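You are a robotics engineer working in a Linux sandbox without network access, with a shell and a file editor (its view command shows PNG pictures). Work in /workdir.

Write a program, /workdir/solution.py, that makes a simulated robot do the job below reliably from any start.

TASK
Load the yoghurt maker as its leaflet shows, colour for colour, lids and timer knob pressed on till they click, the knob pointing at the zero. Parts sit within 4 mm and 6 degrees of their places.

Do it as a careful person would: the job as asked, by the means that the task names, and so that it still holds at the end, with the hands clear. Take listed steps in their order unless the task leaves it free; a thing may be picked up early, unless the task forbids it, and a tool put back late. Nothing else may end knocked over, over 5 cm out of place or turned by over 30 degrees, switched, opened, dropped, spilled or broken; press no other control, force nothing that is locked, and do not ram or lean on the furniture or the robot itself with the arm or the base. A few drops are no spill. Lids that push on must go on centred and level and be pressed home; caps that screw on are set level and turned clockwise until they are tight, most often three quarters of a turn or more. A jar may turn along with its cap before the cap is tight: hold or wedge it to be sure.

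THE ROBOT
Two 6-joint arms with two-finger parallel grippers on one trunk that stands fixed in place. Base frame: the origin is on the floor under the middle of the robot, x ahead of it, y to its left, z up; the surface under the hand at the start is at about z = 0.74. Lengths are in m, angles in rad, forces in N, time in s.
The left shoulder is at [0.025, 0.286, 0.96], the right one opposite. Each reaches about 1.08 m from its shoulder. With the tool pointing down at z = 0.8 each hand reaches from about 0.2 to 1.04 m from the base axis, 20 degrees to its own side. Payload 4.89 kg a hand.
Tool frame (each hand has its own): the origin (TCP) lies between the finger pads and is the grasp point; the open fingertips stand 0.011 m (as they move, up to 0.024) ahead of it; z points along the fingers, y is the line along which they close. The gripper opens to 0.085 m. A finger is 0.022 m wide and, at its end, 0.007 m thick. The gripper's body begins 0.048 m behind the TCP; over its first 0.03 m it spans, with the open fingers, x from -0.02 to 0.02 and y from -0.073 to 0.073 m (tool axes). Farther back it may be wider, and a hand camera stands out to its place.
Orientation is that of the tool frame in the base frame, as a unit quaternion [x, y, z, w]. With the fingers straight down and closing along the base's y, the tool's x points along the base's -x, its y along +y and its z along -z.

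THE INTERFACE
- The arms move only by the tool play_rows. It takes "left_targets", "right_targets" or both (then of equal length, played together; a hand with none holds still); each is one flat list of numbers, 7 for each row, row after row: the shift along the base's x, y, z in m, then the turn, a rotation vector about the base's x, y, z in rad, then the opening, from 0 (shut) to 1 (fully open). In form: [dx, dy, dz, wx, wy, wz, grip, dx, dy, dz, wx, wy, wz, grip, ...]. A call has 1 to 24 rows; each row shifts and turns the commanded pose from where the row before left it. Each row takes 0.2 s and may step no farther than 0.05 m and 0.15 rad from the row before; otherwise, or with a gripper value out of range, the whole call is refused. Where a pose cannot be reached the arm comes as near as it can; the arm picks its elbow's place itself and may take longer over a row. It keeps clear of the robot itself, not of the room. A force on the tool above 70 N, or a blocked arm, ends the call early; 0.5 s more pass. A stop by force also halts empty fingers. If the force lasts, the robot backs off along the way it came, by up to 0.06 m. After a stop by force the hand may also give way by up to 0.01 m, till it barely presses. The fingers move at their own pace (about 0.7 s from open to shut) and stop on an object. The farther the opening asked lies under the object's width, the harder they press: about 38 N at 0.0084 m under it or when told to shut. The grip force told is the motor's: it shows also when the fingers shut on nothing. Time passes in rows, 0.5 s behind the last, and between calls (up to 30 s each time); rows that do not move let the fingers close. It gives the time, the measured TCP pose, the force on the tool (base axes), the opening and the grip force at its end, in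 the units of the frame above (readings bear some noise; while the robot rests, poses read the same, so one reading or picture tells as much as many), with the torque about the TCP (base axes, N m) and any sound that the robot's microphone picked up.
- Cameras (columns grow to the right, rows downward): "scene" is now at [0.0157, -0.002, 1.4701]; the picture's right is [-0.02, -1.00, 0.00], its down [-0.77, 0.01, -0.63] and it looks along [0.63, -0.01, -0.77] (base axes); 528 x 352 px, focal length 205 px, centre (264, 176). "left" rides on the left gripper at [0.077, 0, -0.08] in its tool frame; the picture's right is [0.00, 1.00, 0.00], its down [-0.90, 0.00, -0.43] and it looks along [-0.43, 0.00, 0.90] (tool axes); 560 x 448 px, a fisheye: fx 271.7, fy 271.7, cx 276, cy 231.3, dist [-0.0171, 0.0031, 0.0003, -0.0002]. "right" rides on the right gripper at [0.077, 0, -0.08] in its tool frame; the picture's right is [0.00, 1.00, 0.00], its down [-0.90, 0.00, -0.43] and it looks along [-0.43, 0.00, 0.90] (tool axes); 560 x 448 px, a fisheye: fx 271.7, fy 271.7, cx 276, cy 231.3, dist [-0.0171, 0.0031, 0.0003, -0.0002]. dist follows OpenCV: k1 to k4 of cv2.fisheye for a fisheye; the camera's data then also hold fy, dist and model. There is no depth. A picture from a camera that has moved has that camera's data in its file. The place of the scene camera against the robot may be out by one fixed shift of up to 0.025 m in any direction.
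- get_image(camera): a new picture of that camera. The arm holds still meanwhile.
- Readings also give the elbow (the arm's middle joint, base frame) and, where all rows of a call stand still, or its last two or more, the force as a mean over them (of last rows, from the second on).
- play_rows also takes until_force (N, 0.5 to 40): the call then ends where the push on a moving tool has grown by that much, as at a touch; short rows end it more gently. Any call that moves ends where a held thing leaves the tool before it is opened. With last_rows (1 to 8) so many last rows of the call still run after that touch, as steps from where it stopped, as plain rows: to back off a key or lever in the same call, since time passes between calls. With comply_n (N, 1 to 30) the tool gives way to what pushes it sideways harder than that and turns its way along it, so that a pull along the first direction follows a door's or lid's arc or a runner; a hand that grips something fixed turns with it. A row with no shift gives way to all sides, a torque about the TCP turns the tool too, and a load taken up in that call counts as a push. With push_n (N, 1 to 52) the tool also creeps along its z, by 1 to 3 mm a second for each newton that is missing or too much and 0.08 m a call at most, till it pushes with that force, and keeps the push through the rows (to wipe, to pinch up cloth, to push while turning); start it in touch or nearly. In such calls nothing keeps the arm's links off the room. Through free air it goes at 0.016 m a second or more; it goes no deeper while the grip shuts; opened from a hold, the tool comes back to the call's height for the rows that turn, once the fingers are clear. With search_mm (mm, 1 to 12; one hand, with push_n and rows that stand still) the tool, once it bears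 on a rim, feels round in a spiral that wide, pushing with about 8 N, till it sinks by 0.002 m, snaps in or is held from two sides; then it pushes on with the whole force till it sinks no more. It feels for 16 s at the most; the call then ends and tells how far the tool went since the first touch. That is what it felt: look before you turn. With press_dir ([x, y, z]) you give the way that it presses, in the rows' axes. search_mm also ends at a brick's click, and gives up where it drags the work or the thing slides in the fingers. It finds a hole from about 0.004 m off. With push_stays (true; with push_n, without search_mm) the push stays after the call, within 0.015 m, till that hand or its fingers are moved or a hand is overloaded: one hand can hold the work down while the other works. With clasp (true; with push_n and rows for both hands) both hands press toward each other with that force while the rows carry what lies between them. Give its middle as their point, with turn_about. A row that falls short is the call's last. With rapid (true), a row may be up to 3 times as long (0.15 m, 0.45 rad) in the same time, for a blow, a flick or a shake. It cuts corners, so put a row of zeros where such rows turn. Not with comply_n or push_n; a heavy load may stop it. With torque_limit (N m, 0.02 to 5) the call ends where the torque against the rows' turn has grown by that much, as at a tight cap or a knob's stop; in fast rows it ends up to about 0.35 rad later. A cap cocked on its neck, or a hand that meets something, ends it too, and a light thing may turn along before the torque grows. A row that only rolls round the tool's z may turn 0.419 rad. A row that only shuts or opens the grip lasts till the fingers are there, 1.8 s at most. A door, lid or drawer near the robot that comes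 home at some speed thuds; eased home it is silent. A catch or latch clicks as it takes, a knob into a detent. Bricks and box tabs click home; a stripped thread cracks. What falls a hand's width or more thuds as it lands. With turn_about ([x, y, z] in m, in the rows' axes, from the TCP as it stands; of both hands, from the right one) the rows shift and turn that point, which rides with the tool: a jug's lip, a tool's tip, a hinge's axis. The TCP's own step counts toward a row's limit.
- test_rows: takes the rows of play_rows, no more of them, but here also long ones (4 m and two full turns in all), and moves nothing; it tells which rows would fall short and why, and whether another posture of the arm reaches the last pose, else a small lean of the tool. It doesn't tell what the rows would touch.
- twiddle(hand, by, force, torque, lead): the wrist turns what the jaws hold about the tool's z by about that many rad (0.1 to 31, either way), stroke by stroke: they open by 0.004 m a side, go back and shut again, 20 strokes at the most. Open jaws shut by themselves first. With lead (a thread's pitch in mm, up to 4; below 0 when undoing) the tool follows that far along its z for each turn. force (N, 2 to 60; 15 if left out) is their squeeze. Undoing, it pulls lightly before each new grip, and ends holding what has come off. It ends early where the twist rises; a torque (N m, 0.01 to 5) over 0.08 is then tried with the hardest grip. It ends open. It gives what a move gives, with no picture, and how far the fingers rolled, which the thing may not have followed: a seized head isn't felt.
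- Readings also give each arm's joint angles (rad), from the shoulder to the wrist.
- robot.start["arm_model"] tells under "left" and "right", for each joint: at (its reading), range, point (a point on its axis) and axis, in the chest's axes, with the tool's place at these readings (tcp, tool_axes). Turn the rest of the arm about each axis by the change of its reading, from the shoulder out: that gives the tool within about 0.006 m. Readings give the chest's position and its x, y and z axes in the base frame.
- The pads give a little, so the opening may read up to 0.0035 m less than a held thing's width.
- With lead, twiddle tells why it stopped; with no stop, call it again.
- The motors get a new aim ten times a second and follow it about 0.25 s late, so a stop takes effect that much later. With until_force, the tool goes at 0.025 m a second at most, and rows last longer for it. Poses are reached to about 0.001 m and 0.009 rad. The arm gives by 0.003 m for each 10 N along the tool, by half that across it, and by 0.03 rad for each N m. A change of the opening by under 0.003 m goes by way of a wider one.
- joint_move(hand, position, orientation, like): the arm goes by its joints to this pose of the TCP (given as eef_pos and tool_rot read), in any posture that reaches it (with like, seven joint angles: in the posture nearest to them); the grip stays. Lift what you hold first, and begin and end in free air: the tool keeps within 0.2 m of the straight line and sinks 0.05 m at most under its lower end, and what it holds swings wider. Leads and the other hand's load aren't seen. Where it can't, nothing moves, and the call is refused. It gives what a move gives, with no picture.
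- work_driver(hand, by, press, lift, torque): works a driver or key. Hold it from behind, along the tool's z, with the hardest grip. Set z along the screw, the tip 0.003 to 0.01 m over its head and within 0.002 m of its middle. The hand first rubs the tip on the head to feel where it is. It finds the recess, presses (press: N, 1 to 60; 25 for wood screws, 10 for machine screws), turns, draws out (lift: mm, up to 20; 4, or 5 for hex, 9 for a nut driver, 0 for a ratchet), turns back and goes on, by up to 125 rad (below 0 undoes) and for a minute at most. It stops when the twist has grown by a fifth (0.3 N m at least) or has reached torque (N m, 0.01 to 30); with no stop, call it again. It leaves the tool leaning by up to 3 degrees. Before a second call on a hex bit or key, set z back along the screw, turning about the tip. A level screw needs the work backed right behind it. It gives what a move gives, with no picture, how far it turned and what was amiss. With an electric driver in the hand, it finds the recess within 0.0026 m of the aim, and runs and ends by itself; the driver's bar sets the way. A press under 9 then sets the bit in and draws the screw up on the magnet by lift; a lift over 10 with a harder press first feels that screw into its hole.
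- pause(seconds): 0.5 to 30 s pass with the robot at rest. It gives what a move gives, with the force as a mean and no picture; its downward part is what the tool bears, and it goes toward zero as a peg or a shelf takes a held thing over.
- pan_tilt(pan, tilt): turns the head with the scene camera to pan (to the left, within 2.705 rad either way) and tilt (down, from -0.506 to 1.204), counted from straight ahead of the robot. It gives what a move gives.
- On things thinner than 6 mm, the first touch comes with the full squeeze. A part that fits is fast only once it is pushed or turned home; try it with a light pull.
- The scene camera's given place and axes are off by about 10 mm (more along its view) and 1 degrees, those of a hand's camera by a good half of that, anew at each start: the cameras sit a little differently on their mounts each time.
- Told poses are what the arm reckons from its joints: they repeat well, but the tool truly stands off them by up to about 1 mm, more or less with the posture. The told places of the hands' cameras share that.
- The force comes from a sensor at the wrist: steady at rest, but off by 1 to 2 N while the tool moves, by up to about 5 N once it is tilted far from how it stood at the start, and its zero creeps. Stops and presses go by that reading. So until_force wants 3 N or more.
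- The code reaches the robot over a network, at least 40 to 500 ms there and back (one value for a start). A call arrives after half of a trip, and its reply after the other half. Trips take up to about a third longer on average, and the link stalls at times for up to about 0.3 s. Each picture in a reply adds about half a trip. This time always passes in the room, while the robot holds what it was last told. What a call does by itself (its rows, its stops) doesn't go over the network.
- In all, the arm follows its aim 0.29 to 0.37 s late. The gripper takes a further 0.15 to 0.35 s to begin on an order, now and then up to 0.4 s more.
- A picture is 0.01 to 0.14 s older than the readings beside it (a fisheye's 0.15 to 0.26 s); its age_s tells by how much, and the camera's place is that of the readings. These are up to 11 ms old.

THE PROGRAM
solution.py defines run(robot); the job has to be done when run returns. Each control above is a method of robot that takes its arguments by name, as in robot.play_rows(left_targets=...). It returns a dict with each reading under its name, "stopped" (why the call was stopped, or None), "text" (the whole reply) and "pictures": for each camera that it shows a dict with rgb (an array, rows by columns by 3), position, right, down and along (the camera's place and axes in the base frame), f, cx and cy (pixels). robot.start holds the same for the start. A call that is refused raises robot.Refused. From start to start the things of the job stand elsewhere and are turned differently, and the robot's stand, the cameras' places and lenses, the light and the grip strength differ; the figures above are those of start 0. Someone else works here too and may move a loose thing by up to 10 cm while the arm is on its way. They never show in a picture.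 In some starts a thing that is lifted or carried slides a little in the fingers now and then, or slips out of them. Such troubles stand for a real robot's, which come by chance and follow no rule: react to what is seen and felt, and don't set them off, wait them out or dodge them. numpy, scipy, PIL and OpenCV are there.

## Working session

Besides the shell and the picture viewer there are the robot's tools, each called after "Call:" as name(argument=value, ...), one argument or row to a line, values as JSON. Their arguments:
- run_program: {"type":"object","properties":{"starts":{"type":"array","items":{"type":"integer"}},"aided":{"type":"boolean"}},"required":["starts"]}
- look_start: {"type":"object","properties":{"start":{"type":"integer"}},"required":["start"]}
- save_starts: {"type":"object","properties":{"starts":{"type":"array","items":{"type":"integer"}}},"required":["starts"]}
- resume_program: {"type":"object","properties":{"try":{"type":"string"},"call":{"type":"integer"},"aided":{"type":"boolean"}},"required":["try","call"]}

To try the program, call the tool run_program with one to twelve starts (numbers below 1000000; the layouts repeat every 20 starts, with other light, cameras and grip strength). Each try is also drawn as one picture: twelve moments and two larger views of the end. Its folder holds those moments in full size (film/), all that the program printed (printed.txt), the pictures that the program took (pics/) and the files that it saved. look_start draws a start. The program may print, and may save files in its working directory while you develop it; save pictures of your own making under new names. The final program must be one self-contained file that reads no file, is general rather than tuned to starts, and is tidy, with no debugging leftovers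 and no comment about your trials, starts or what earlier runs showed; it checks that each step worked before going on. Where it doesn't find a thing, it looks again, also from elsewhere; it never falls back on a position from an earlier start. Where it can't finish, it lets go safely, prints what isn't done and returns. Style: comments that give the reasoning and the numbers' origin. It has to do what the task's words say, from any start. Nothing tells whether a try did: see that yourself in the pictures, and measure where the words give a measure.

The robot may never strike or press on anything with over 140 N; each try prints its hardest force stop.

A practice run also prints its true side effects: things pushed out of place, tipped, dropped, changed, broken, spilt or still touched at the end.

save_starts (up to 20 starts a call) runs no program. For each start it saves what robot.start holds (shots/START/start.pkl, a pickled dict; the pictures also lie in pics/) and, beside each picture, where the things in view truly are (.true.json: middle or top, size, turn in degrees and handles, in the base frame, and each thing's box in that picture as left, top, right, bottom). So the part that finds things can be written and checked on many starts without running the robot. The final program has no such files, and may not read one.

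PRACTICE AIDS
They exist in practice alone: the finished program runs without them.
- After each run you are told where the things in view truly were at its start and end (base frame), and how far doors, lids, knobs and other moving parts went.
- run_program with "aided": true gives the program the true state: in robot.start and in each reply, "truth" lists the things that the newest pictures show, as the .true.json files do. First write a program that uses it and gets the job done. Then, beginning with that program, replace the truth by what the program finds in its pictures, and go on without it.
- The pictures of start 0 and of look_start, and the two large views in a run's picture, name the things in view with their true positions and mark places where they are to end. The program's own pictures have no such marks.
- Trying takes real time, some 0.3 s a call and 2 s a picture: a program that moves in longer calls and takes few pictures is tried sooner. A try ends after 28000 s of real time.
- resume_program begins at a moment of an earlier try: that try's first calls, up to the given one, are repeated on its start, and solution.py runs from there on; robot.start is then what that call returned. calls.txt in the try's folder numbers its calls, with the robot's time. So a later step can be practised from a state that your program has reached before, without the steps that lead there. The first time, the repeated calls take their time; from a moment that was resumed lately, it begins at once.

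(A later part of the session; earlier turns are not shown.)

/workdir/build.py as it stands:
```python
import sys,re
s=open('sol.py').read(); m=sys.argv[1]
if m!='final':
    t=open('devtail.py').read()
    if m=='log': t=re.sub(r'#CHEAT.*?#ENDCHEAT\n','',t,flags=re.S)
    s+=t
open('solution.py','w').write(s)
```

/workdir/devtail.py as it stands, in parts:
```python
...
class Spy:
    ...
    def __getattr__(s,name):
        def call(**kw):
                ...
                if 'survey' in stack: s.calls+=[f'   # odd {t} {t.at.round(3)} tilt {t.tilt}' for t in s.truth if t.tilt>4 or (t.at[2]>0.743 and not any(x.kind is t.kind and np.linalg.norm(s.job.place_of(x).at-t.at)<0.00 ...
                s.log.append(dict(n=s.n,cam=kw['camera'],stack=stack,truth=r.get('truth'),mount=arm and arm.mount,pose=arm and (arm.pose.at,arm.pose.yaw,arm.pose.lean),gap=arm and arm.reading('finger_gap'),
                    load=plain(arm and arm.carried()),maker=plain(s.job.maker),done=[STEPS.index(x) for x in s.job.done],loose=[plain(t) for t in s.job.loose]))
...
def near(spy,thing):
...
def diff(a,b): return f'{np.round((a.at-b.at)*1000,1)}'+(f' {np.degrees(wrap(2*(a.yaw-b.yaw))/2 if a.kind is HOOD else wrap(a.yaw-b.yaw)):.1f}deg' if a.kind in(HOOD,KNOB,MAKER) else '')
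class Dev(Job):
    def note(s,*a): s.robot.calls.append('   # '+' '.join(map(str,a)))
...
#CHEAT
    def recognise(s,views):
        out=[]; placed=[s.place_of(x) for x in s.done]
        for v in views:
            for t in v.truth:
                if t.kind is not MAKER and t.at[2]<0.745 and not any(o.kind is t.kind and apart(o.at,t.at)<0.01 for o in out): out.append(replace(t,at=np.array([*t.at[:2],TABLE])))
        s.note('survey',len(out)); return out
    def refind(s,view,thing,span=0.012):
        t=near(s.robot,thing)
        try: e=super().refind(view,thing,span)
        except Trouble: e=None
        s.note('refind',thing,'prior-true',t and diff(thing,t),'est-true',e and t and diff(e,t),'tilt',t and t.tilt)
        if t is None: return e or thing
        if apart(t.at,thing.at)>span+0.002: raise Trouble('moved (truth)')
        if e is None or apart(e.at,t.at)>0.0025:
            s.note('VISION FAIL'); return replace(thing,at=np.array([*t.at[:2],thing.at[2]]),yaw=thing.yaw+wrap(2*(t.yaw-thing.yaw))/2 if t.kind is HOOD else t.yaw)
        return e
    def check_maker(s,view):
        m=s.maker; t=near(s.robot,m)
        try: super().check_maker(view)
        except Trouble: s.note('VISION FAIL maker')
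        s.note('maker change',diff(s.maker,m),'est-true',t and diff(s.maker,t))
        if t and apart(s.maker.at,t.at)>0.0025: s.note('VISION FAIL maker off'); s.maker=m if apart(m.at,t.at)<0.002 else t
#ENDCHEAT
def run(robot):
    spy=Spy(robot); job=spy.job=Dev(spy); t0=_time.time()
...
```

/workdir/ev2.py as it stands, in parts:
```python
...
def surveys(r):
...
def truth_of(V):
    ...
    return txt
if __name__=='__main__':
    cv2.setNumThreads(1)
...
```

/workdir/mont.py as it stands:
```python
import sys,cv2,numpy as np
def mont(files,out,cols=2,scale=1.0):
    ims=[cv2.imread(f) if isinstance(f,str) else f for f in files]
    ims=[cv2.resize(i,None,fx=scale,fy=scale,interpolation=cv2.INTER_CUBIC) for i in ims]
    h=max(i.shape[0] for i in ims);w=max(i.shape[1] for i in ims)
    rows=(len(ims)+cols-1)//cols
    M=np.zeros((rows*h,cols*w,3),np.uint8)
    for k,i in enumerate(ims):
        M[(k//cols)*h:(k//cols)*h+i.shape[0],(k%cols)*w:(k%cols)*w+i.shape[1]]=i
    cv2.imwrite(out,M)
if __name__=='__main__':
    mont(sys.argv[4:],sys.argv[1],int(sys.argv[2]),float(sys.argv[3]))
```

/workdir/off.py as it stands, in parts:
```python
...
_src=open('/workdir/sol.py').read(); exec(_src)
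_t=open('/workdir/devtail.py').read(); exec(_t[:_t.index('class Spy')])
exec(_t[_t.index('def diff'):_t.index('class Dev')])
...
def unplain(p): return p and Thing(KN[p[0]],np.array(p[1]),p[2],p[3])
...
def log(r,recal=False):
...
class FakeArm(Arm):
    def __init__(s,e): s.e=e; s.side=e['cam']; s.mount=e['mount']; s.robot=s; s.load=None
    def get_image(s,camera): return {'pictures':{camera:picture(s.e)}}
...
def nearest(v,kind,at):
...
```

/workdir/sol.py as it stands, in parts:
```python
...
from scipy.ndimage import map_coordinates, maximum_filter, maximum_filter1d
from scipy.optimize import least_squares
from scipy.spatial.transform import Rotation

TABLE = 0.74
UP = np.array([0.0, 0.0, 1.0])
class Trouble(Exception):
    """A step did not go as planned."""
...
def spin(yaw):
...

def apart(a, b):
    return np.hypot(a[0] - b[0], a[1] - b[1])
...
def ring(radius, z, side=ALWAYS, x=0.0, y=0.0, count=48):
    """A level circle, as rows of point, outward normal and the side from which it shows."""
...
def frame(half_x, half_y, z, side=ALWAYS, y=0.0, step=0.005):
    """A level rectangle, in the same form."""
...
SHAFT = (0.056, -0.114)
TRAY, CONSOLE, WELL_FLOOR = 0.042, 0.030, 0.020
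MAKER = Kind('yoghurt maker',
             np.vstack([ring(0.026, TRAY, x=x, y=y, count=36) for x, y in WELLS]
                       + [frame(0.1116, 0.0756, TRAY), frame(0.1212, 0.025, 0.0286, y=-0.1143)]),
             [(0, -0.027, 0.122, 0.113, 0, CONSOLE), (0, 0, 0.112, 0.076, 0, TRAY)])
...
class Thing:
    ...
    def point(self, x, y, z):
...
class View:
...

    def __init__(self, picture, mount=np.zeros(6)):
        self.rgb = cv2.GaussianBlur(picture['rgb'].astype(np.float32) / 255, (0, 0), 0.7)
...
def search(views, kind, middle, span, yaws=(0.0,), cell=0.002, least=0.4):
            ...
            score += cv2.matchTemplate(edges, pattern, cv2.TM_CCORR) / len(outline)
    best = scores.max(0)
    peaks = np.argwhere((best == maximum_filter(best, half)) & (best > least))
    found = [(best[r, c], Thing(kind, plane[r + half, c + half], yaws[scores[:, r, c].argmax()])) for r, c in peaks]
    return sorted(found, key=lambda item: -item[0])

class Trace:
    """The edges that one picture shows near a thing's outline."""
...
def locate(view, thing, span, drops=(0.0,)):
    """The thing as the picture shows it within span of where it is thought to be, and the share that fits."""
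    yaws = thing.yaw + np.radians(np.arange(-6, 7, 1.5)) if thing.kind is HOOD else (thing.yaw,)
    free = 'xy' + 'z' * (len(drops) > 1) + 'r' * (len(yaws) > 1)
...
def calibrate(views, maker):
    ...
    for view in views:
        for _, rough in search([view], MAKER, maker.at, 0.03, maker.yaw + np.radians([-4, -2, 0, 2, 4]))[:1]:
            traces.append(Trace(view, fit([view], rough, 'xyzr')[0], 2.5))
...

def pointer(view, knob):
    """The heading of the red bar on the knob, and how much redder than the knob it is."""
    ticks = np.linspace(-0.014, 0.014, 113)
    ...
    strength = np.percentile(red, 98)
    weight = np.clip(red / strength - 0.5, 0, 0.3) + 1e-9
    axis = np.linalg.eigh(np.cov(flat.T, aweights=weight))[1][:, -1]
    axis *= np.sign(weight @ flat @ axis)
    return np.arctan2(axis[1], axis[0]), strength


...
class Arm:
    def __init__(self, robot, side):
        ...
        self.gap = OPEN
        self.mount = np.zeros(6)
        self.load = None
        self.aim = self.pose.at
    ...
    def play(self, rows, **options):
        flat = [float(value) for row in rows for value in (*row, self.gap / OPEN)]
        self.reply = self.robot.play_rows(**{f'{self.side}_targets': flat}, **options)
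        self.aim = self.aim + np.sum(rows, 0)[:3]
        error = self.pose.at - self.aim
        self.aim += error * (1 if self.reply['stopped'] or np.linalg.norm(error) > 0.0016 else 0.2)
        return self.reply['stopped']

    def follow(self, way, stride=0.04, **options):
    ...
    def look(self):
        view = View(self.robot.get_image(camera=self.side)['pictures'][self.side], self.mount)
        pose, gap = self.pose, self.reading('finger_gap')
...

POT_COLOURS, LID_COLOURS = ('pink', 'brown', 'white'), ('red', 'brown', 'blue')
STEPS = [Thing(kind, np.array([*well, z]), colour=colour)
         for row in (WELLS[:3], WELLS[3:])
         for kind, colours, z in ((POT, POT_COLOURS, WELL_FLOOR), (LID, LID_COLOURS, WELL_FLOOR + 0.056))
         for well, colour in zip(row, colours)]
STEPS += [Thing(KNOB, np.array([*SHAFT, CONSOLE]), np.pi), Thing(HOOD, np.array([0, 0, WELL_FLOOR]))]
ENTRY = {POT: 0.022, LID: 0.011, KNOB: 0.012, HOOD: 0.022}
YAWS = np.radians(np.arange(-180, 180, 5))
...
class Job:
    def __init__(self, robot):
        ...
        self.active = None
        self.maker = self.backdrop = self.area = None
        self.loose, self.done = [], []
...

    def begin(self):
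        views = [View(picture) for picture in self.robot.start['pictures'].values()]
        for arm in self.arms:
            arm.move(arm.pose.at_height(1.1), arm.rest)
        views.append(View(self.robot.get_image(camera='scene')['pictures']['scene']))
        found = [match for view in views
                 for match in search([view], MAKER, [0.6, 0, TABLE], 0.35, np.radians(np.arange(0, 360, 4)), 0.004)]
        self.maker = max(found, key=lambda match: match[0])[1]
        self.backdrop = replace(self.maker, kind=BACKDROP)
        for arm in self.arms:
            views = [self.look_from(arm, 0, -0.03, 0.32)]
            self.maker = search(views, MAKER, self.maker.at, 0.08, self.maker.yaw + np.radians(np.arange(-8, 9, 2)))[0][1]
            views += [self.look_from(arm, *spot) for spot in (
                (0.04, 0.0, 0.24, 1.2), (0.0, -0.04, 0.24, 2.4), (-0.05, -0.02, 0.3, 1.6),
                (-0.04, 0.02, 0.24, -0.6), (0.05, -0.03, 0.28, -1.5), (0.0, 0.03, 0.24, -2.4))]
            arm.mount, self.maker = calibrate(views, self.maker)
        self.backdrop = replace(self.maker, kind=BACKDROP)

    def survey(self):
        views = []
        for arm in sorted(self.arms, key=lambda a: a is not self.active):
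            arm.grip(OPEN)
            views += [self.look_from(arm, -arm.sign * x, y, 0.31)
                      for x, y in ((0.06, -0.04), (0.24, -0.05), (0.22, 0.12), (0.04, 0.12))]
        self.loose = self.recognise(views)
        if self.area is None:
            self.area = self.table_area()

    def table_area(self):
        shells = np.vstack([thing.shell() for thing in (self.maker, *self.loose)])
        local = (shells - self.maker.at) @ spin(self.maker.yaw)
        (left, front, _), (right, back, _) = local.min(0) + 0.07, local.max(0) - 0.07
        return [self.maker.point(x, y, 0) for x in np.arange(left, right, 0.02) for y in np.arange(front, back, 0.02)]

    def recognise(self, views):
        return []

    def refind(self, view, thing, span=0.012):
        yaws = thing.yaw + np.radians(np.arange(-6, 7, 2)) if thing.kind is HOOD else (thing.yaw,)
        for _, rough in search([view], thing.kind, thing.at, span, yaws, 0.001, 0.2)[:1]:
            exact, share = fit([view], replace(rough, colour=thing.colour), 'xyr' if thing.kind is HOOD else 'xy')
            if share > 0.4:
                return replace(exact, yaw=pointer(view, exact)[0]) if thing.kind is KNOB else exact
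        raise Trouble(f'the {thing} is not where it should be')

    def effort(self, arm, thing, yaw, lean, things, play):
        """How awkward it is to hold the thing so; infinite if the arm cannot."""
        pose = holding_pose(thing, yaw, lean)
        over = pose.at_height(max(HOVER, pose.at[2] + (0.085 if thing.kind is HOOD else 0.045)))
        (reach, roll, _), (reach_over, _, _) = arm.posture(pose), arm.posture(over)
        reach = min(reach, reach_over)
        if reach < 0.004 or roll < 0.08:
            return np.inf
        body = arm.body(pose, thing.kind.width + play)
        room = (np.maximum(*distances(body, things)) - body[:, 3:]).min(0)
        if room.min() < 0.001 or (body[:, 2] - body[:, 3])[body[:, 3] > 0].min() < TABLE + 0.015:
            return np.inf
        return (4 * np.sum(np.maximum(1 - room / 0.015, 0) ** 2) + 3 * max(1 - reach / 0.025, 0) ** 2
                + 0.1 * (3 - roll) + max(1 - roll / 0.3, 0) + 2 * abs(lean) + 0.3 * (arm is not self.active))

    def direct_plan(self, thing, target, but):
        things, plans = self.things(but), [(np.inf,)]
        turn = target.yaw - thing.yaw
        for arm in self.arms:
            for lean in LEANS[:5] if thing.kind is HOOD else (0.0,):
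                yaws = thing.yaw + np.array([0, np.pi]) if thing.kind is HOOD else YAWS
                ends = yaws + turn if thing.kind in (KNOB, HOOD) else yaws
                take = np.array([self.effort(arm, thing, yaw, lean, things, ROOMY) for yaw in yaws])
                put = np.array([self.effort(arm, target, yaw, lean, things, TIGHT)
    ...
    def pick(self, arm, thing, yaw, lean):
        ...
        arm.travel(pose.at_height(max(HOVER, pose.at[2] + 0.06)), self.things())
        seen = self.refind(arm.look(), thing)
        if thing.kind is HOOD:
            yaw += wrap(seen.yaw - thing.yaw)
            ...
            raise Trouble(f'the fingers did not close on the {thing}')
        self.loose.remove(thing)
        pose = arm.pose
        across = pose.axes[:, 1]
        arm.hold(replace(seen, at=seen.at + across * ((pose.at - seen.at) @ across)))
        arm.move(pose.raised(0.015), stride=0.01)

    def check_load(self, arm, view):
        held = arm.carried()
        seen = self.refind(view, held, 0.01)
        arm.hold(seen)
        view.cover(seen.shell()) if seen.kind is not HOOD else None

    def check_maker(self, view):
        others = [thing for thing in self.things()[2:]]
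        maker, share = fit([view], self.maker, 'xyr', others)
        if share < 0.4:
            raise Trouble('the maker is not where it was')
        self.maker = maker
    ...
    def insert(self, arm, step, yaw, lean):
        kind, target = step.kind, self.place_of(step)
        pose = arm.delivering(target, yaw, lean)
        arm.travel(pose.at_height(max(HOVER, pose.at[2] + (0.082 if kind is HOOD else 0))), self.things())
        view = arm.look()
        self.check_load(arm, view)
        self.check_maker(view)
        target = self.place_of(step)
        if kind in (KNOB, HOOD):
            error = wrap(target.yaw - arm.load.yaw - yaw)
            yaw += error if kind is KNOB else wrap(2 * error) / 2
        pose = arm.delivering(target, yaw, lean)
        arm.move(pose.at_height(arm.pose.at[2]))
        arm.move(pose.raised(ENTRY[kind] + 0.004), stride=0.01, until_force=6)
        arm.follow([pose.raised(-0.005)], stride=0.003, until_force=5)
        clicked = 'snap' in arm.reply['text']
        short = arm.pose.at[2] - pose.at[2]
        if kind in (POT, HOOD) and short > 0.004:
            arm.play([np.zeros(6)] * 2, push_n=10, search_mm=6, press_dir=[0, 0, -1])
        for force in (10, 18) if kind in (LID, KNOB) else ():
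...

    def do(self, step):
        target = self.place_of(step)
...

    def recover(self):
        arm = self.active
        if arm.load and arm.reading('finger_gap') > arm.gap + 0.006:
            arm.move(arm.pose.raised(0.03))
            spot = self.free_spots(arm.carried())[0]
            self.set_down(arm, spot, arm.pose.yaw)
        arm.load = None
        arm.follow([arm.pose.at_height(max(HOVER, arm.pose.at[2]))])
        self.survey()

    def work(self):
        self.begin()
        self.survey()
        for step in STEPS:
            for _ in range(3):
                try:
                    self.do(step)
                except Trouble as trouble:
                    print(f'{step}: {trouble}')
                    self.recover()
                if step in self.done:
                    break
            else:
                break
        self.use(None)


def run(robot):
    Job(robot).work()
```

```bash
cd /workdir && cp sol.py sol_v1.py && python3 - <<'EOF'
s=open('sol.py').read()
def rep(a,b,n=1):
    global s
    assert s.count(a)==n,(a,s.count(a)); s=s.replace(a,b)
def between(a,b,new):
    global s
    i=s.index(a); j=s.index(b,i); s=s[:i]+new+s[j:]
rep("import least_squares\n","import least_squares, linear_sum_assignment\n")
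rep("def __init__(self, picture, mount=np.zeros(6)):","def __init__(self, picture, mount=np.zeros(6), cast=np.zeros(2)):\n        self.cast = cast")
rep('''def pointer(view, knob):''','''def tint(views, points, others=()):
    """A surface's colour, as the logarithms of red and of blue over green."""
    shades = []
    for view in views:
        rgb = view.sample(view.rgb, view.project(points[view.shows(points, others)])) + 0.01
        shades += zip(rgb.sum(1), *(np.log(rgb[:, ::2] / rgb[:, 1:2]) - view.cast).T)
    return np.median(sorted(shades)[:len(shades) // 2 + 1] or [(0, 0, 0)], 0)[1:]


def pointer(view, knob):''')
rep('''    """The heading of the red bar on the knob, and how much redder than the knob it is."""''','''    """The knob, turned to where its red bar points."""''')
rep('''    weight = np.clip(red / strength - 0.5, 0, 0.3) + 1e-9
''','''    weight = np.clip(red / max(strength, 1e-6) - 0.5, 0, 0.3) + 1e-9
''')
rep("    return np.arctan2(axis[1], axis[0]), strength\n","    return replace(knob, yaw=np.arctan2(axis[1], axis[0]))\n")
rep("self.mount = np.zeros(6)\n        self.load = None","self.mount, self.cast = np.zeros(6), np.zeros(2)\n        self.load, self.clicked = None, False")
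rep('''        self.reply = self.robot.play_rows(**{f'{self.side}_targets': flat}, **options)
''','''        try:
            self.reply = self.robot.play_rows(**{f'{self.side}_targets': flat}, **options)
        except self.robot.Refused as refusal:
            raise Trouble(f'a move of the {self.side} hand was refused: {refusal}') from refusal
        self.clicked |= 'snap' in self.reply['text']
''')
rep("['pictures'][self.side], self.mount)","['pictures'][self.side], self.mount, self.cast)")
rep('''POT_COLOURS, LID_COLOURS = ('pink', 'brown', 'white'), ('red', 'brown', 'blue')
''','''TINTS = {POT: {'pink': (0.29, 0.09), 'brown': (0.30, -0.12), 'white': (0.0, -0.02)},
         LID: {'red': (0.87, 0.04), 'brown': (0.23, -0.02), 'blue': (-0.29, 0.46)}}
''')
rep('''         for kind, colours, z in ((POT, POT_COLOURS, WELL_FLOOR), (LID, LID_COLOURS, WELL_FLOOR + 0.056))
         for well, colour in zip(row, colours)]''','''         for kind, z in ((POT, WELL_FLOOR), (LID, WELL_FLOOR + 0.056))
         for well, colour in zip(row, TINTS[kind])]''')
between("    def begin(self):","    def table_area(self):",'''    def begin(self):
        views = [View(picture) for picture in self.robot.start['pictures'].values()]
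        for arm in self.arms:
            arm.move(arm.pose.at_height(1.1), arm.rest)
        for pan in (0.0, 0.4, -0.4):
            self.robot.pan_tilt(pan=pan, tilt=0.885)
            views.append(View(self.robot.get_image(camera='scene')['pictures']['scene']))
            try:
                return self.measure_maker(views)
            except Trouble as trouble:
                print(f'Looking again: {trouble}')
                self.use(None)
                views = []
        raise Trouble('the maker is not in sight')

    def measure_maker(self, overviews):
        self.maker = best([match for view in overviews for match in search(
            [view], MAKER, [0.6, 0, TABLE], 0.35, np.radians(np.arange(0, 360, 4)), 0.004)])
        self.backdrop = replace(self.maker, kind=BACKDROP)
        for arm in self.arms:
            views = [self.look_from(arm, 0, -0.03, 0.32)]
            self.maker = best(search(views, MAKER, self.maker.at, 0.08, around(self.maker.yaw, 8, 2)))
            views += [self.look_from(arm, *spot) for spot in (
                (0.04, 0.0, 0.24, 1.2), (0.0, -0.04, 0.24, 2.4), (-0.05, -0.02, 0.3, 1.6),
                (-0.04, 0.02, 0.24, -0.6), (0.05, -0.03, 0.28, -1.5), (0.0, 0.03, 0.24, -2.4))]
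            arm.mount, self.maker = calibrate(views, self.maker)
            console = self.maker.point(0, SHAFT[1], 0) + frame(0.11, 0.018, CONSOLE)[:, :3] @ spin(self.maker.yaw).T
            arm.cast += tint(views, console)
        self.backdrop = replace(self.maker, kind=BACKDROP)

    def survey(self):
        views = []
        for spots in VIEWPOINTS:
            for arm in sorted(self.arms, key=lambda a: a is not self.active):
                arm.grip(OPEN)
                views += [self.look_from(arm, -arm.sign * x, y, 0.31) for x, y in spots]
            self.recognise(views)
            if len(self.loose) + len(self.done) == len(STEPS):
                break
        if self.area is None:
            self.area = self.table_area()

''')
between("    def recognise(self, views):","    def effort(self",'''    def recognise(self, views):
        self.loose = []
        rough = best(search(views, MAKER, self.maker.at, 0.12, around(self.maker.yaw, 30, 2), least=0.2))
        self.maker = fit(views, rough, 'xyr', [replace(step, at=rough.point(*step.at)) for step in self.done])[0]
        for kind in (POT, HOOD, LID, KNOB):
            wanted = [step.colour for step in STEPS if step.kind is kind and step not in self.done]
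            found = self.find(views, kind, len(wanted))
            if kind is KNOB:
                found = [pointer(min(views, key=lambda view: np.linalg.norm(view.at - knob.at)), knob) for knob in found]
            if kind in TINTS and found:
                face = np.vstack([ring(radius, kind.outline[0, 2], count=12)[:, :3] for radius in (0.005, 0.01, 0.015)])
                tints = [tint(views, thing.at + face, [t for t in self.things() + found if t is not thing]) for thing in found]
                costs = [[np.sum((seen - TINTS[kind][colour]) ** 2) for colour in wanted] for seen in tints]
                found = [replace(found[i], colour=wanted[j]) for i, j in zip(*linear_sum_assignment(costs))]
            self.loose += found

    def find(self, views, kind, count):
        if not count:
            return []
        yaws, cell = (around(0, 90, 3), 0.003) if kind is HOOD else ((0.0,), 0.002)
        taken = [self.maker, *self.loose]
        roughs = [thing for _, thing in search(views, kind, self.maker.point(0, 0.06, 0), 0.45, yaws, cell, 0.25)
                  if distances(thing.at[None], taken)[0].min() > 0.01]
        fits = sorted((fit(views, rough, 'xyr' if kind is HOOD else 'xy') for rough in roughs[:count + 6]),
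                      key=lambda item: -item[1])
        return [thing for thing, share in fits[:count] if share > 0.46]

    def refind(self, view, thing, span, drops=(0.0,)):
        seen, share = locate(view, thing, span, drops)
        if share < 0.33:
            raise Trouble(f'the {thing} is not where it should be')
        return pointer(view, seen) if thing.kind is KNOB else seen

''')
rep("seen = self.refind(arm.look(), thing)\n","seen = self.refind(arm.look(), thing, 0.012)\n")
rep("        self.loose.remove(thing)\n        pose = arm.pose\n","        self.loose.remove(thing)\n        self.origin = seen, yaw\n        pose = arm.pose\n")
rep("self.maker = self.backdrop = self.area = None","self.maker = self.backdrop = self.area = self.origin = None")
between("    def check_load(self","    def check_maker(self",'''    def check_load(self, arm, view):
        held = arm.carried()
        seen = self.refind(view, held, 0.007, (0, 0.004, 0.008, 0.012))
        if held.kind in (POT, HOOD) and apart(seen.at, held.at) < 0.006:
            sight = seen.at + held.kind.height * UP - view.at
            seen = replace(seen, at=seen.at + sight * ((held.at - seen.at)[:2] @ sight[:2]) / (sight[:2] @ sight[:2]))
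        arm.hold(seen)
        if held.kind is not HOOD:
            view.cover(seen.shell())

''')
rep("if share < 0.4:\n            raise Trouble('the maker is not","if share < 0.35:\n            raise Trouble('the maker is not")
between("        pose = arm.delivering(target, yaw, lean)\n        arm.move(pose.at_height(arm.pose.at[2]))","    def do(self",'''        pose = arm.delivering(target, yaw, lean)
        arm.move(pose.at_height(arm.pose.at[2]))
        arm.clicked = False
        arm.follow([pose.raised(ENTRY[kind] + 0.004)], stride=0.01, until_force=6)
        arm.follow([pose.raised(-0.005)], stride=0.003, until_force=5)
        if kind in (POT, HOOD) and arm.pose.at[2] - pose.at[2] > 0.004:
            arm.play([np.zeros(6)] * 2, push_n=10, search_mm=6, press_dir=[0, 0, -1])
        for force in (10, 18) if kind in (LID, KNOB) else ():
            if not arm.clicked:
                arm.play([np.zeros(6)] * 5, push_n=force)
        if arm.pose.at[2] - pose.at[2] > 0.015 or (kind in (LID, KNOB) and not arm.clicked):
            raise Trouble(f'the {step} did not go home')
        self.release(arm)
        self.refind(arm.look(), target, 0.004)
        self.done.append(step)

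''')
between("    def recover(self):","def run(robot)",'''    def recover(self):
        arm = self.active
        if arm.load and arm.reading('finger_gap') > arm.gap + 0.006:
            self.set_down(arm, *self.origin)
        arm.load = None
        arm.grip(arm.reading('finger_gap') + 0.012)
        arm.follow([arm.pose.at_height(max(HOVER, arm.pose.at[2]))], stride=0.02)
        self.survey()

    def work(self):
        self.begin()
        self.survey()
        for step in STEPS:
            for _ in range(4):
                try:
                    self.do(step)
                    break
                except Trouble as trouble:
                    print(f'{step}: {trouble}')
                    self.recover()
            else:
                break
        self.use(None)


''')
rep('''ENTRY = {''','''VIEWPOINTS = [((0.06, -0.04), (0.24, -0.05), (0.22, 0.12), (0.04, 0.12)),
              ((0.15, 0.2), (0.32, 0.15), (0.34, 0.0), (0.15, -0.13))]
ENTRY = {''')
rep('''def apart(a, b):''','''def around(yaw, span, step):
    return yaw + np.radians(np.arange(-span, span + step / 2, step))


def apart(a, b):''')
rep("thing.yaw + np.radians(np.arange(-6, 7, 1.5)) if","around(thing.yaw, 6, 1.5) if")
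rep("maker.yaw + np.radians([-4, -2, 0, 2, 4])","around(maker.yaw, 4, 2)")
rep('''class Trace:''','''def best(matches):
    if not matches:
        raise Trouble('the maker is not in sight')
    return max(matches, key=lambda match: match[0])[1]


class Trace:''')
rep("    best = scores.max(0)\n    peaks = np.argwhere((best == maximum_filter(best, half)) & (best > least))\n    found = [(best[r, c]","    top = scores.max(0)\n    peaks = np.argwhere((top == maximum_filter(top, half)) & (top > least))\n    found = [(top[r, c]")
open('sol.py','w').write(s)

t=open('devtail.py').read()
i=t.index('#CHEAT'); j=t.index('#ENDCHEAT\n')+10
t=t[:i]+'''    def recognise(s,views):
        super().recognise(views); T=[]
        for v in views:
            for t in v.truth:
                if t.kind is not MAKER and not any(o.kind is t.kind and apart(o.at,t.at)<0.01 for o in T): T.append(t)
        s.note('survey',len(views),'views; loose',len(s.loose),'done',len(s.done))
        for l in s.loose if T else ():
            t=min([t for t in T if t.kind is l.kind],key=lambda t:apart(t.at,l.at),default=None)
            if t is None or t.colour!=l.colour or np.linalg.norm(t.at-l.at)>0.005: s.note('FAIL recognise',l,l.at.round(3),t,t and diff(l,t))
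    def refind(s,view,thing,span,drops=(0.0,)):
        t=near(s.robot,thing); e=None
        try: e=super().refind(view,thing,span,drops); return e
        finally:
            s.note('refind',thing,'prior-true',t and diff(thing,t),'est-true',e and t and diff(e,t),'tilt',t and t.tilt,'share %.2f'%LAST[0])
            if t and ((e and (apart(e.at,t.at)>(0.005 if len(drops)>1 else 0.003))) or (not e and np.linalg.norm(t.at-thing.at)<span)): s.note('VISION FAIL')
    def check_maker(s,view):
        m=s.maker; t=near(s.robot,m); super().check_maker(view)
        s.note('maker change',diff(s.maker,m),'est-true',t and diff(s.maker,t))
LAST=[0]; _locate=locate
def locate(*a):
    r=_locate(*a); LAST[0]=r[1]; return r
'''+t[j:]
t=t.replace("mount=arm and arm.mount,","mount=arm and arm.mount,cast=arm and arm.cast.copy(),")
open('devtail.py','w').write(t)
o=open('off.py').read()
o=o.replace("s.mount=e['mount'];","s.mount=e['mount']; s.cast=e.get('cast',np.zeros(2));")
open('off.py','w').write(o)
EOF
cat > ev5.py <<'EOF'
from ev2 import *
def one(r):
    txt=''
    for S in surveys(r):
        V=[view(e) for e in S]; T=truth_of(V); t0=time.time()
        j=Job.__new__(Job); j.maker=unplain(S[0]['maker']); j.backdrop=replace(j.maker,kind=BACKDROP); j.done=[STEPS[i] for i in S[0]['done']]
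        j.recognise(V); bad=[]
        for l in j.loose:
            t=min([t for t in T if t.kind is l.kind],key=lambda t:apart(t.at,l.at))
            if t.colour!=l.colour or apart(t.at,l.at)>0.004: bad.append((str(l),str(t),diff(l,t)))
            if l.kind is KNOB: k=diff(l,t)
        txt+=f'{r} {len(j.loose)}/{len(T)} {bad} maker {diff(j.maker,nearest(V[0],MAKER,j.maker.at))} knob {k} {time.time()-t0:.1f}s\n'
    return txt
if __name__=='__main__':
    cv2.setNumThreads(1)
    for t in Pool(2).map(one,sys.argv[1:]): print(t,end='')
EOF
python3 ev5.py 12.0 12.1 12.7 12.9 12.11 12.16 12.18 12.19 11.4
```

```text
12.0 14/14 [] maker [-1.5  1.6  0. ] -0.1deg knob [-0.6  0.   0. ] 0.5deg 4.5s
12.0 2/2 [] maker [-1.4  1.7  0. ] -0.1deg knob [-0.9  0.9  0. ] -0.8deg 2.7s
12.1 14/14 [] maker [-0.6 -0.2  0. ] -0.1deg knob [-1.2  0.2  0. ] 0.9deg 4.6s
12.7 14/14 [] maker [-0.6  0.2  0. ] 0.1deg knob [-1.4  0.   0. ] -1.9deg 4.7s
12.9 14/14 [] maker [-0.6 -0.3  0. ] 0.0deg knob [-0.4 -0.6  0. ] 1.4deg 4.9s
12.11 14/14 [] maker [0.7 1.2 0. ] -0.1deg knob [0.2 0.3 0. ] -1.8deg 4.8s
12.11 14/14 [] maker [0.9 1.2 0. ] -0.1deg knob [-0.1  0.1  0. ] -1.4deg 4.4s
12.11 14/14 [] maker [0.4 0.8 0. ] 0.3deg knob [-0.1  0.4  0. ] -1.1deg 4.2s
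12.16 14/14 [] maker [-0.2  0.8  0. ] -0.0deg knob [-0.7 -0.2  0. ] 1.0deg 4.5s
12.18 14/14 [] maker [0.5 0.2 0. ] -0.0deg knob [-0.5  0.3  0. ] 1.3deg 4.7s
12.18 8/8 [] maker [0.5 0.2 0. ] -0.1deg knob [-0.7  0.3  0. ] 0.3deg 3.9s
12.18 7/7 [] maker [0.1 0.3 0. ] -0.1deg knob [-0.7  0.2  0. ] 0.2deg 3.8s
12.19 14/14 [] maker [0.  0.2 0. ] -0.1deg knob [-0.1  0.4  0. ] -1.3deg 4.4s
11.4 14/14 [] maker [-0.2  0.8  0. ] 0.0deg knob [-1.1 -0.1  0. ] 0.2deg 4.4s
```

```bash
cd /workdir && python3 build.py log && python3 -c "import ast;ast.parse(open('solution.py').read())"
```

```text
(no output)
```

Call:
run_program(
  starts=[2,3,5,7],
  aided=true,
)

```text
start 2: the program ran to its end; ended at 818 s after 329 calls; force stops 0; side effects: none; picture: runs/013_start2/film.png
truly, at the start (base frame, m): pink yoghurt pot middle [0.342, 0.025, 0.773], turned 133.0 degrees; brown yoghurt pot middle [0.379, -0.062, 0.773], turned 78.0 degrees; white yoghurt pot middle [0.441, 0.107, 0.773], turned 157.0 degrees; pink yoghurt pot middle [0.523, 0.18, 0.773], turned -124.0 degrees; brown yoghurt pot middle [0.654, 0.258, 0.773], turned 128.0 degrees; white yoghurt pot middle [0.464, -0.004, 0.773], turned 164.0 degrees; clear hood middle [0.768, 0.085, 0.79], turned -53.0 degrees; red pot lid middle [0.931, -0.134, 0.747], turned 130.0 degrees; brown pot lid middle [0.847, -0.345, 0.747], turned -171.0 degrees; blue pot lid middle [0.718, -0.32, 0.747], turned 13.0 degrees; red pot lid middle [0.785, -0.407, 0.747], turned 126.0 degrees; brown pot lid middle [0.833, -0.207, 0.747], turned -170.0 degrees; blue pot lid middle [0.976, -0.237, 0.747], turned -157.0 degrees; timer knob middle [0.861, -0.069, 0.749], turned 2.0 degrees; yoghurt maker middle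 [0.636, -0.1, 0.761], turned -45.0 degrees; yoghurt maker leaflet middle [0.951, 0.215, 0.873], turned -45.0 degrees
truly, at the end (base frame, m): pink yoghurt pot middle [0.63, -0.005, 0.793], turned -79.0 degrees; brown yoghurt pot middle [0.681, -0.055, 0.793], turned 117.0 degrees; white yoghurt pot middle [0.731, -0.105, 0.793], turned 163.0 degrees; pink yoghurt pot middle [0.579, -0.054, 0.793], turned 21.0 degrees; brown yoghurt pot middle [0.629, -0.105, 0.793], turned 43.0 degrees; white yoghurt pot middle [0.68, -0.157, 0.793], turned 109.0 degrees; clear hood middle [0.654, -0.082, 0.81], turned -45.0 degrees; red pot lid middle [0.579, -0.054, 0.823], turned -50.0 degrees; brown pot lid middle [0.681, -0.055, 0.823], turned -166.0 degrees; blue pot lid middle [0.731, -0.105, 0.823], turned -1.0 degrees; red pot lid middle [0.63, -0.005, 0.823], turned -114.0 degrees; brown pot lid middle [0.629, -0.105, 0.823], turned 96.0 degrees; blue pot lid middle [0.68, -0.157, 0.823], turned 108.0 degrees; timer knob middle [0.613, -0.2, 0.78], turned -45.0 degrees
truly, parts that move: pizza box lid flap turns from 90 (shut) to 0 (open) degrees: 0 at the start, 0 to 0 on the way, 0 at the end; pizza box left lid wing turns from 90 (shut) to 0 (open) degrees: 0 at the start, 0 to 0 on the way, 0 at the end; pizza box right lid wing turns from 90 (shut) to 0 (open) degrees: 0 at the start, 0 to 0 on the way, 0 at the end; pizza box lid turns from 90 (shut) to 0 (open) degrees: 0 at the start, 0 to 0 on the way, 0 at the end
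done 14 calls 329 pics 84 fails 0 wall 410 cpu 24

start 3: the program ran to its end; ended at 755 s after 317 calls; force stops 0; side effects: none; picture: runs/013_start3/film.png
truly, at the start (base frame, m): pink yoghurt pot middle [0.349, 0.163, 0.773], turned 154.0 degrees; brown yoghurt pot middle [0.4, 0.086, 0.773], turned -89.0 degrees; white yoghurt pot middle [0.476, 0.257, 0.773], turned 140.0 degrees; pink yoghurt pot middle [0.54, 0.329, 0.773], turned -120.0 degrees; brown yoghurt pot middle [0.611, 0.256, 0.773], turned -28.0 degrees; white yoghurt pot middle [0.508, 0.154, 0.773], turned 138.0 degrees; clear hood middle [0.769, 0.156, 0.79], turned 142.0 degrees; red pot lid middle [0.848, -0.012, 0.747], turned -52.0 degrees; brown pot lid middle [0.842, -0.202, 0.747], turned -164.0 degrees; blue pot lid middle [0.633, -0.201, 0.747], turned 138.0 degrees; red pot lid middle [0.789, -0.278, 0.747], turned -126.0 degrees; brown pot lid middle [0.695, -0.16, 0.747], turned 130.0 degrees; blue pot lid middle [0.879, -0.106, 0.747], turned -107.0 degrees; timer knob middle [0.915, 0.029, 0.749], turned 69.0 degrees; yoghurt maker middle [0.6, 0.006, 0.761], turned -45.0 degrees; pizza box lid flap middle [0.925, -0.266, 0.741], turned to 0.0 degrees (shut 90.0, open 0.0)
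truly, at the end (base frame, m): pink yoghurt pot middle [0.54, 0.048, 0.793], turned -75.0 degrees; brown yoghurt pot middle [0.591, -0.001, 0.793], turned 137.0 degrees; white yoghurt pot middle [0.643, -0.053, 0.793], turned 0.0 degrees; pink yoghurt pot middle [0.592, 0.099, 0.793], turned -14.0 degrees; brown yoghurt pot middle [0.642, 0.049, 0.793], turned -28.0 degrees; white yoghurt pot middle [0.694, -0.001, 0.793], turned 134.0 degrees; clear hood middle [0.616, 0.022, 0.81], turned 135.0 degrees; red pot lid middle [0.54, 0.048, 0.823], turned 151.0 degrees; brown pot lid middle [0.642, 0.049, 0.823], turned -169.0 degrees; blue pot lid middle [0.643, -0.053, 0.823], turned 63.0 degrees; red pot lid middle [0.592, 0.099, 0.823], turned -16.0 degrees; brown pot lid middle [0.591, -0.001, 0.823], turned 30.0 degrees; blue pot lid middle [0.694, -0.001, 0.823], turned -137.0 degrees; timer knob middle [0.576, -0.096, 0.78], turned -45.0 degrees
truly, parts that move: pizza box lid flap turns from 90 (shut) to 0 (open) degrees: 0 at the start, 0 to 0 on the way, 0 at the end; pizza box left lid wing turns from 90 (shut) to 0 (open) degrees: 0 at the start, 0 to 0 on the way, 0 at the end; pizza box right lid wing turns from 90 (shut) to 0 (open) degrees: 0 at the start, 0 to 0 on the way, 0 at the end; pizza box lid turns from 90 (shut) to 0 (open) degrees: 0 at the start, 0 to 0 on the way, 0 at the end
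done 14 calls 317 pics 82 fails 1 wall 400 cpu 22

start 5: the program ran to its end; ended at 738 s after 332 calls; force stops 0; side effects: none; picture: runs/013_start5/film.png
truly, at the start (base frame, m): pink yoghurt pot middle [0.536, 0.131, 0.773], turned -70.0 degrees; brown yoghurt pot middle [0.459, 0.061, 0.773], turned -69.0 degrees; white yoghurt pot middle [0.391, 0.112, 0.773], turned -119.0 degrees; pink yoghurt pot middle [0.591, 0.201, 0.773], turned 51.0 degrees; brown yoghurt pot middle [0.525, 0.255, 0.773], turned 123.0 degrees; white yoghurt pot middle [0.314, 0.038, 0.773], turned -165.0 degrees; clear hood middle [0.751, 0.09, 0.79], turned 137.0 degrees; red pot lid middle [0.779, -0.119, 0.747], turned 56.0 degrees; brown pot lid middle [0.761, -0.297, 0.747], turned 150.0 degrees; blue pot lid middle [0.662, -0.284, 0.747], turned 55.0 degrees; red pot lid middle [0.8, -0.377, 0.747], turned -33.0 degrees; brown pot lid middle [0.725, -0.198, 0.747], turned 163.0 degrees; blue pot lid middle [0.876, -0.235, 0.747], turned -1.0 degrees; timer knob middle [0.862, -0.142, 0.749], turned 167.0 degrees; pizza box lid flap middle [0.925, -0.337, 0.741], turned to 0.0 degrees (shut 90.0, open 0.0); pizza box left lid wing middle [0.926, -0.491, 0.741], turned to 0.0 degrees (shut 90.0, open 0.0)
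truly, at the end (base frame, m): pink yoghurt pot middle [0.543, -0.02, 0.793], turned 76.0 degrees; brown yoghurt pot middle [0.595, -0.071, 0.793], turned -174.0 degrees; white yoghurt pot middle [0.645, -0.121, 0.793], turned 103.0 degrees; pink yoghurt pot middle [0.594, 0.031, 0.793], turned 170.0 degrees; brown yoghurt pot middle [0.645, -0.02, 0.793], turned 123.0 degrees; white yoghurt pot middle [0.696, -0.07, 0.793], turned -144.0 degrees; clear hood middle [0.619, -0.045, 0.81], turned 135.0 degrees; red pot lid middle [0.543, -0.02, 0.823], turned 125.0 degrees; brown pot lid middle [0.645, -0.02, 0.823], turned 149.0 degrees; blue pot lid middle [0.696, -0.07, 0.823], turned 35.0 degrees; red pot lid middle [0.594, 0.031, 0.823], turned 85.0 degrees; brown pot lid middle [0.595, -0.071, 0.823], turned 68.0 degrees; blue pot lid middle [0.645, -0.121, 0.823], turned -96.0 degrees; timer knob middle [0.578, -0.165, 0.78], turned -45.0 degrees
truly, parts that move: pizza box lid flap turns from 90 (shut) to 0 (open) degrees: 0 at the start, 0 to 0 on the way, 0 at the end; pizza box left lid wing turns from 90 (shut) to 0 (open) degrees: 0 at the start, 0 to 0 on the way, 0 at the end; pizza box right lid wing turns from 90 (shut) to 0 (open) degrees: 0 at the start, 0 to 0 on the way, 0 at the end; pizza box lid turns from 90 (shut) to 0 (open) degrees: 0 at the start, 0 to 0 on the way, 0 at the end
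red lid: the right hand was stopped: stopped in row 14 (right hand): the force on the tool changed by as much as was asked; the commanded pose now lies on the row's line, as far along as the tool got
done 14 calls 332 pics 89 fails 0 wall 385 cpu 26

start 7: the program ran to its end; ended at 1181 s after 524 calls; force stops 0; side effects: none; picture: runs/013_start7/film.png
truly, at the start (base frame, m): pink yoghurt pot middle [0.456, 0.12, 0.773], turned -174.0 degrees; brown yoghurt pot middle [0.479, 0.01, 0.773], turned -121.0 degrees; white yoghurt pot middle [0.547, 0.195, 0.773], turned 125.0 degrees; pink yoghurt pot middle [0.552, 0.059, 0.773], turned 35.0 degrees; brown yoghurt pot middle [0.637, 0.181, 0.773], turned 42.0 degrees; white yoghurt pot middle [0.655, 0.281, 0.773], turned -144.0 degrees; clear hood middle [0.854, 0.146, 0.79], turned -52.0 degrees; red pot lid middle [0.949, -0.05, 0.747], turned -131.0 degrees; brown pot lid middle [0.905, -0.208, 0.747], turned 31.0 degrees; blue pot lid middle [0.787, -0.244, 0.747], turned 141.0 degrees; red pot lid middle [0.876, -0.329, 0.747], turned 121.0 degrees; brown pot lid middle [0.891, -0.109, 0.747], turned 148.0 degrees; blue pot lid middle [1.008, -0.102, 0.747], turned 148.0 degrees; timer knob middle [1.045, 0.034, 0.749], turned 67.0 degrees; yoghurt maker middle [0.706, -0.029, 0.761], turned -45.0 degrees
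truly, at the end (base frame, m): pink yoghurt pot middle [0.699, 0.065, 0.793], turned -104.0 degrees; brown yoghurt pot middle [0.697, -0.036, 0.793], turned 118.0 degrees; white yoghurt pot middle [0.647, 0.175, 0.765], turned -148.0 degrees; pink yoghurt pot middle [0.648, 0.015, 0.793], turned -130.0 degrees; brown yoghurt pot middle [0.75, 0.015, 0.793], turned 2.0 degrees; white yoghurt pot middle [0.801, -0.036, 0.793], turned -164.0 degrees; clear hood middle [0.854, 0.146, 0.79], turned -52.0 degrees; red pot lid middle [0.949, -0.05, 0.747], turned -131.0 degrees; brown pot lid middle [0.75, 0.015, 0.823], turned 26.0 degrees; blue pot lid middle [0.801, -0.036, 0.823], turned 127.0 degrees; red pot lid middle [0.699, 0.065, 0.823], turned -129.0 degrees; brown pot lid middle [0.891, -0.109, 0.747], turned 148.0 degrees; blue pot lid middle [1.008, -0.102, 0.747], turned 148.0 degrees; timer knob middle [1.045, 0.034, 0.749], turned 67.0 degrees
truly, parts that move: pizza box lid flap turns from 90 (shut) to 0 (open) degrees: 0 at the start, 0 to 0 on the way, 0 at the end; pizza box left lid wing turns from 90 (shut) to 0 (open) degrees: 0 at the start, 0 to 0 on the way, 0 at the end; pizza box lid turns from 90 (shut) to 0 (open) degrees: 0 at the start, 0 to 0 on the way, 0 at the end
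pink pot: the left hand was stopped: stopped in row 8 (left hand): the force on the tool changed by as much as was asked; the commanded pose now lies on the row's line, as far along as the tool got
white pot: the right hand was stopped: stopped in row 15 (right hand): the held thing left the tool; the commanded pose is now the measured one
pink pot: the pink pot did not go home
white pot: no white pot is in sight
white pot: no white pot is in sight
white pot: no white pot is in sight
white pot: no white pot is in sight
done 8 calls 524 pics 166 fails 2 wall 628 cpu 90
```

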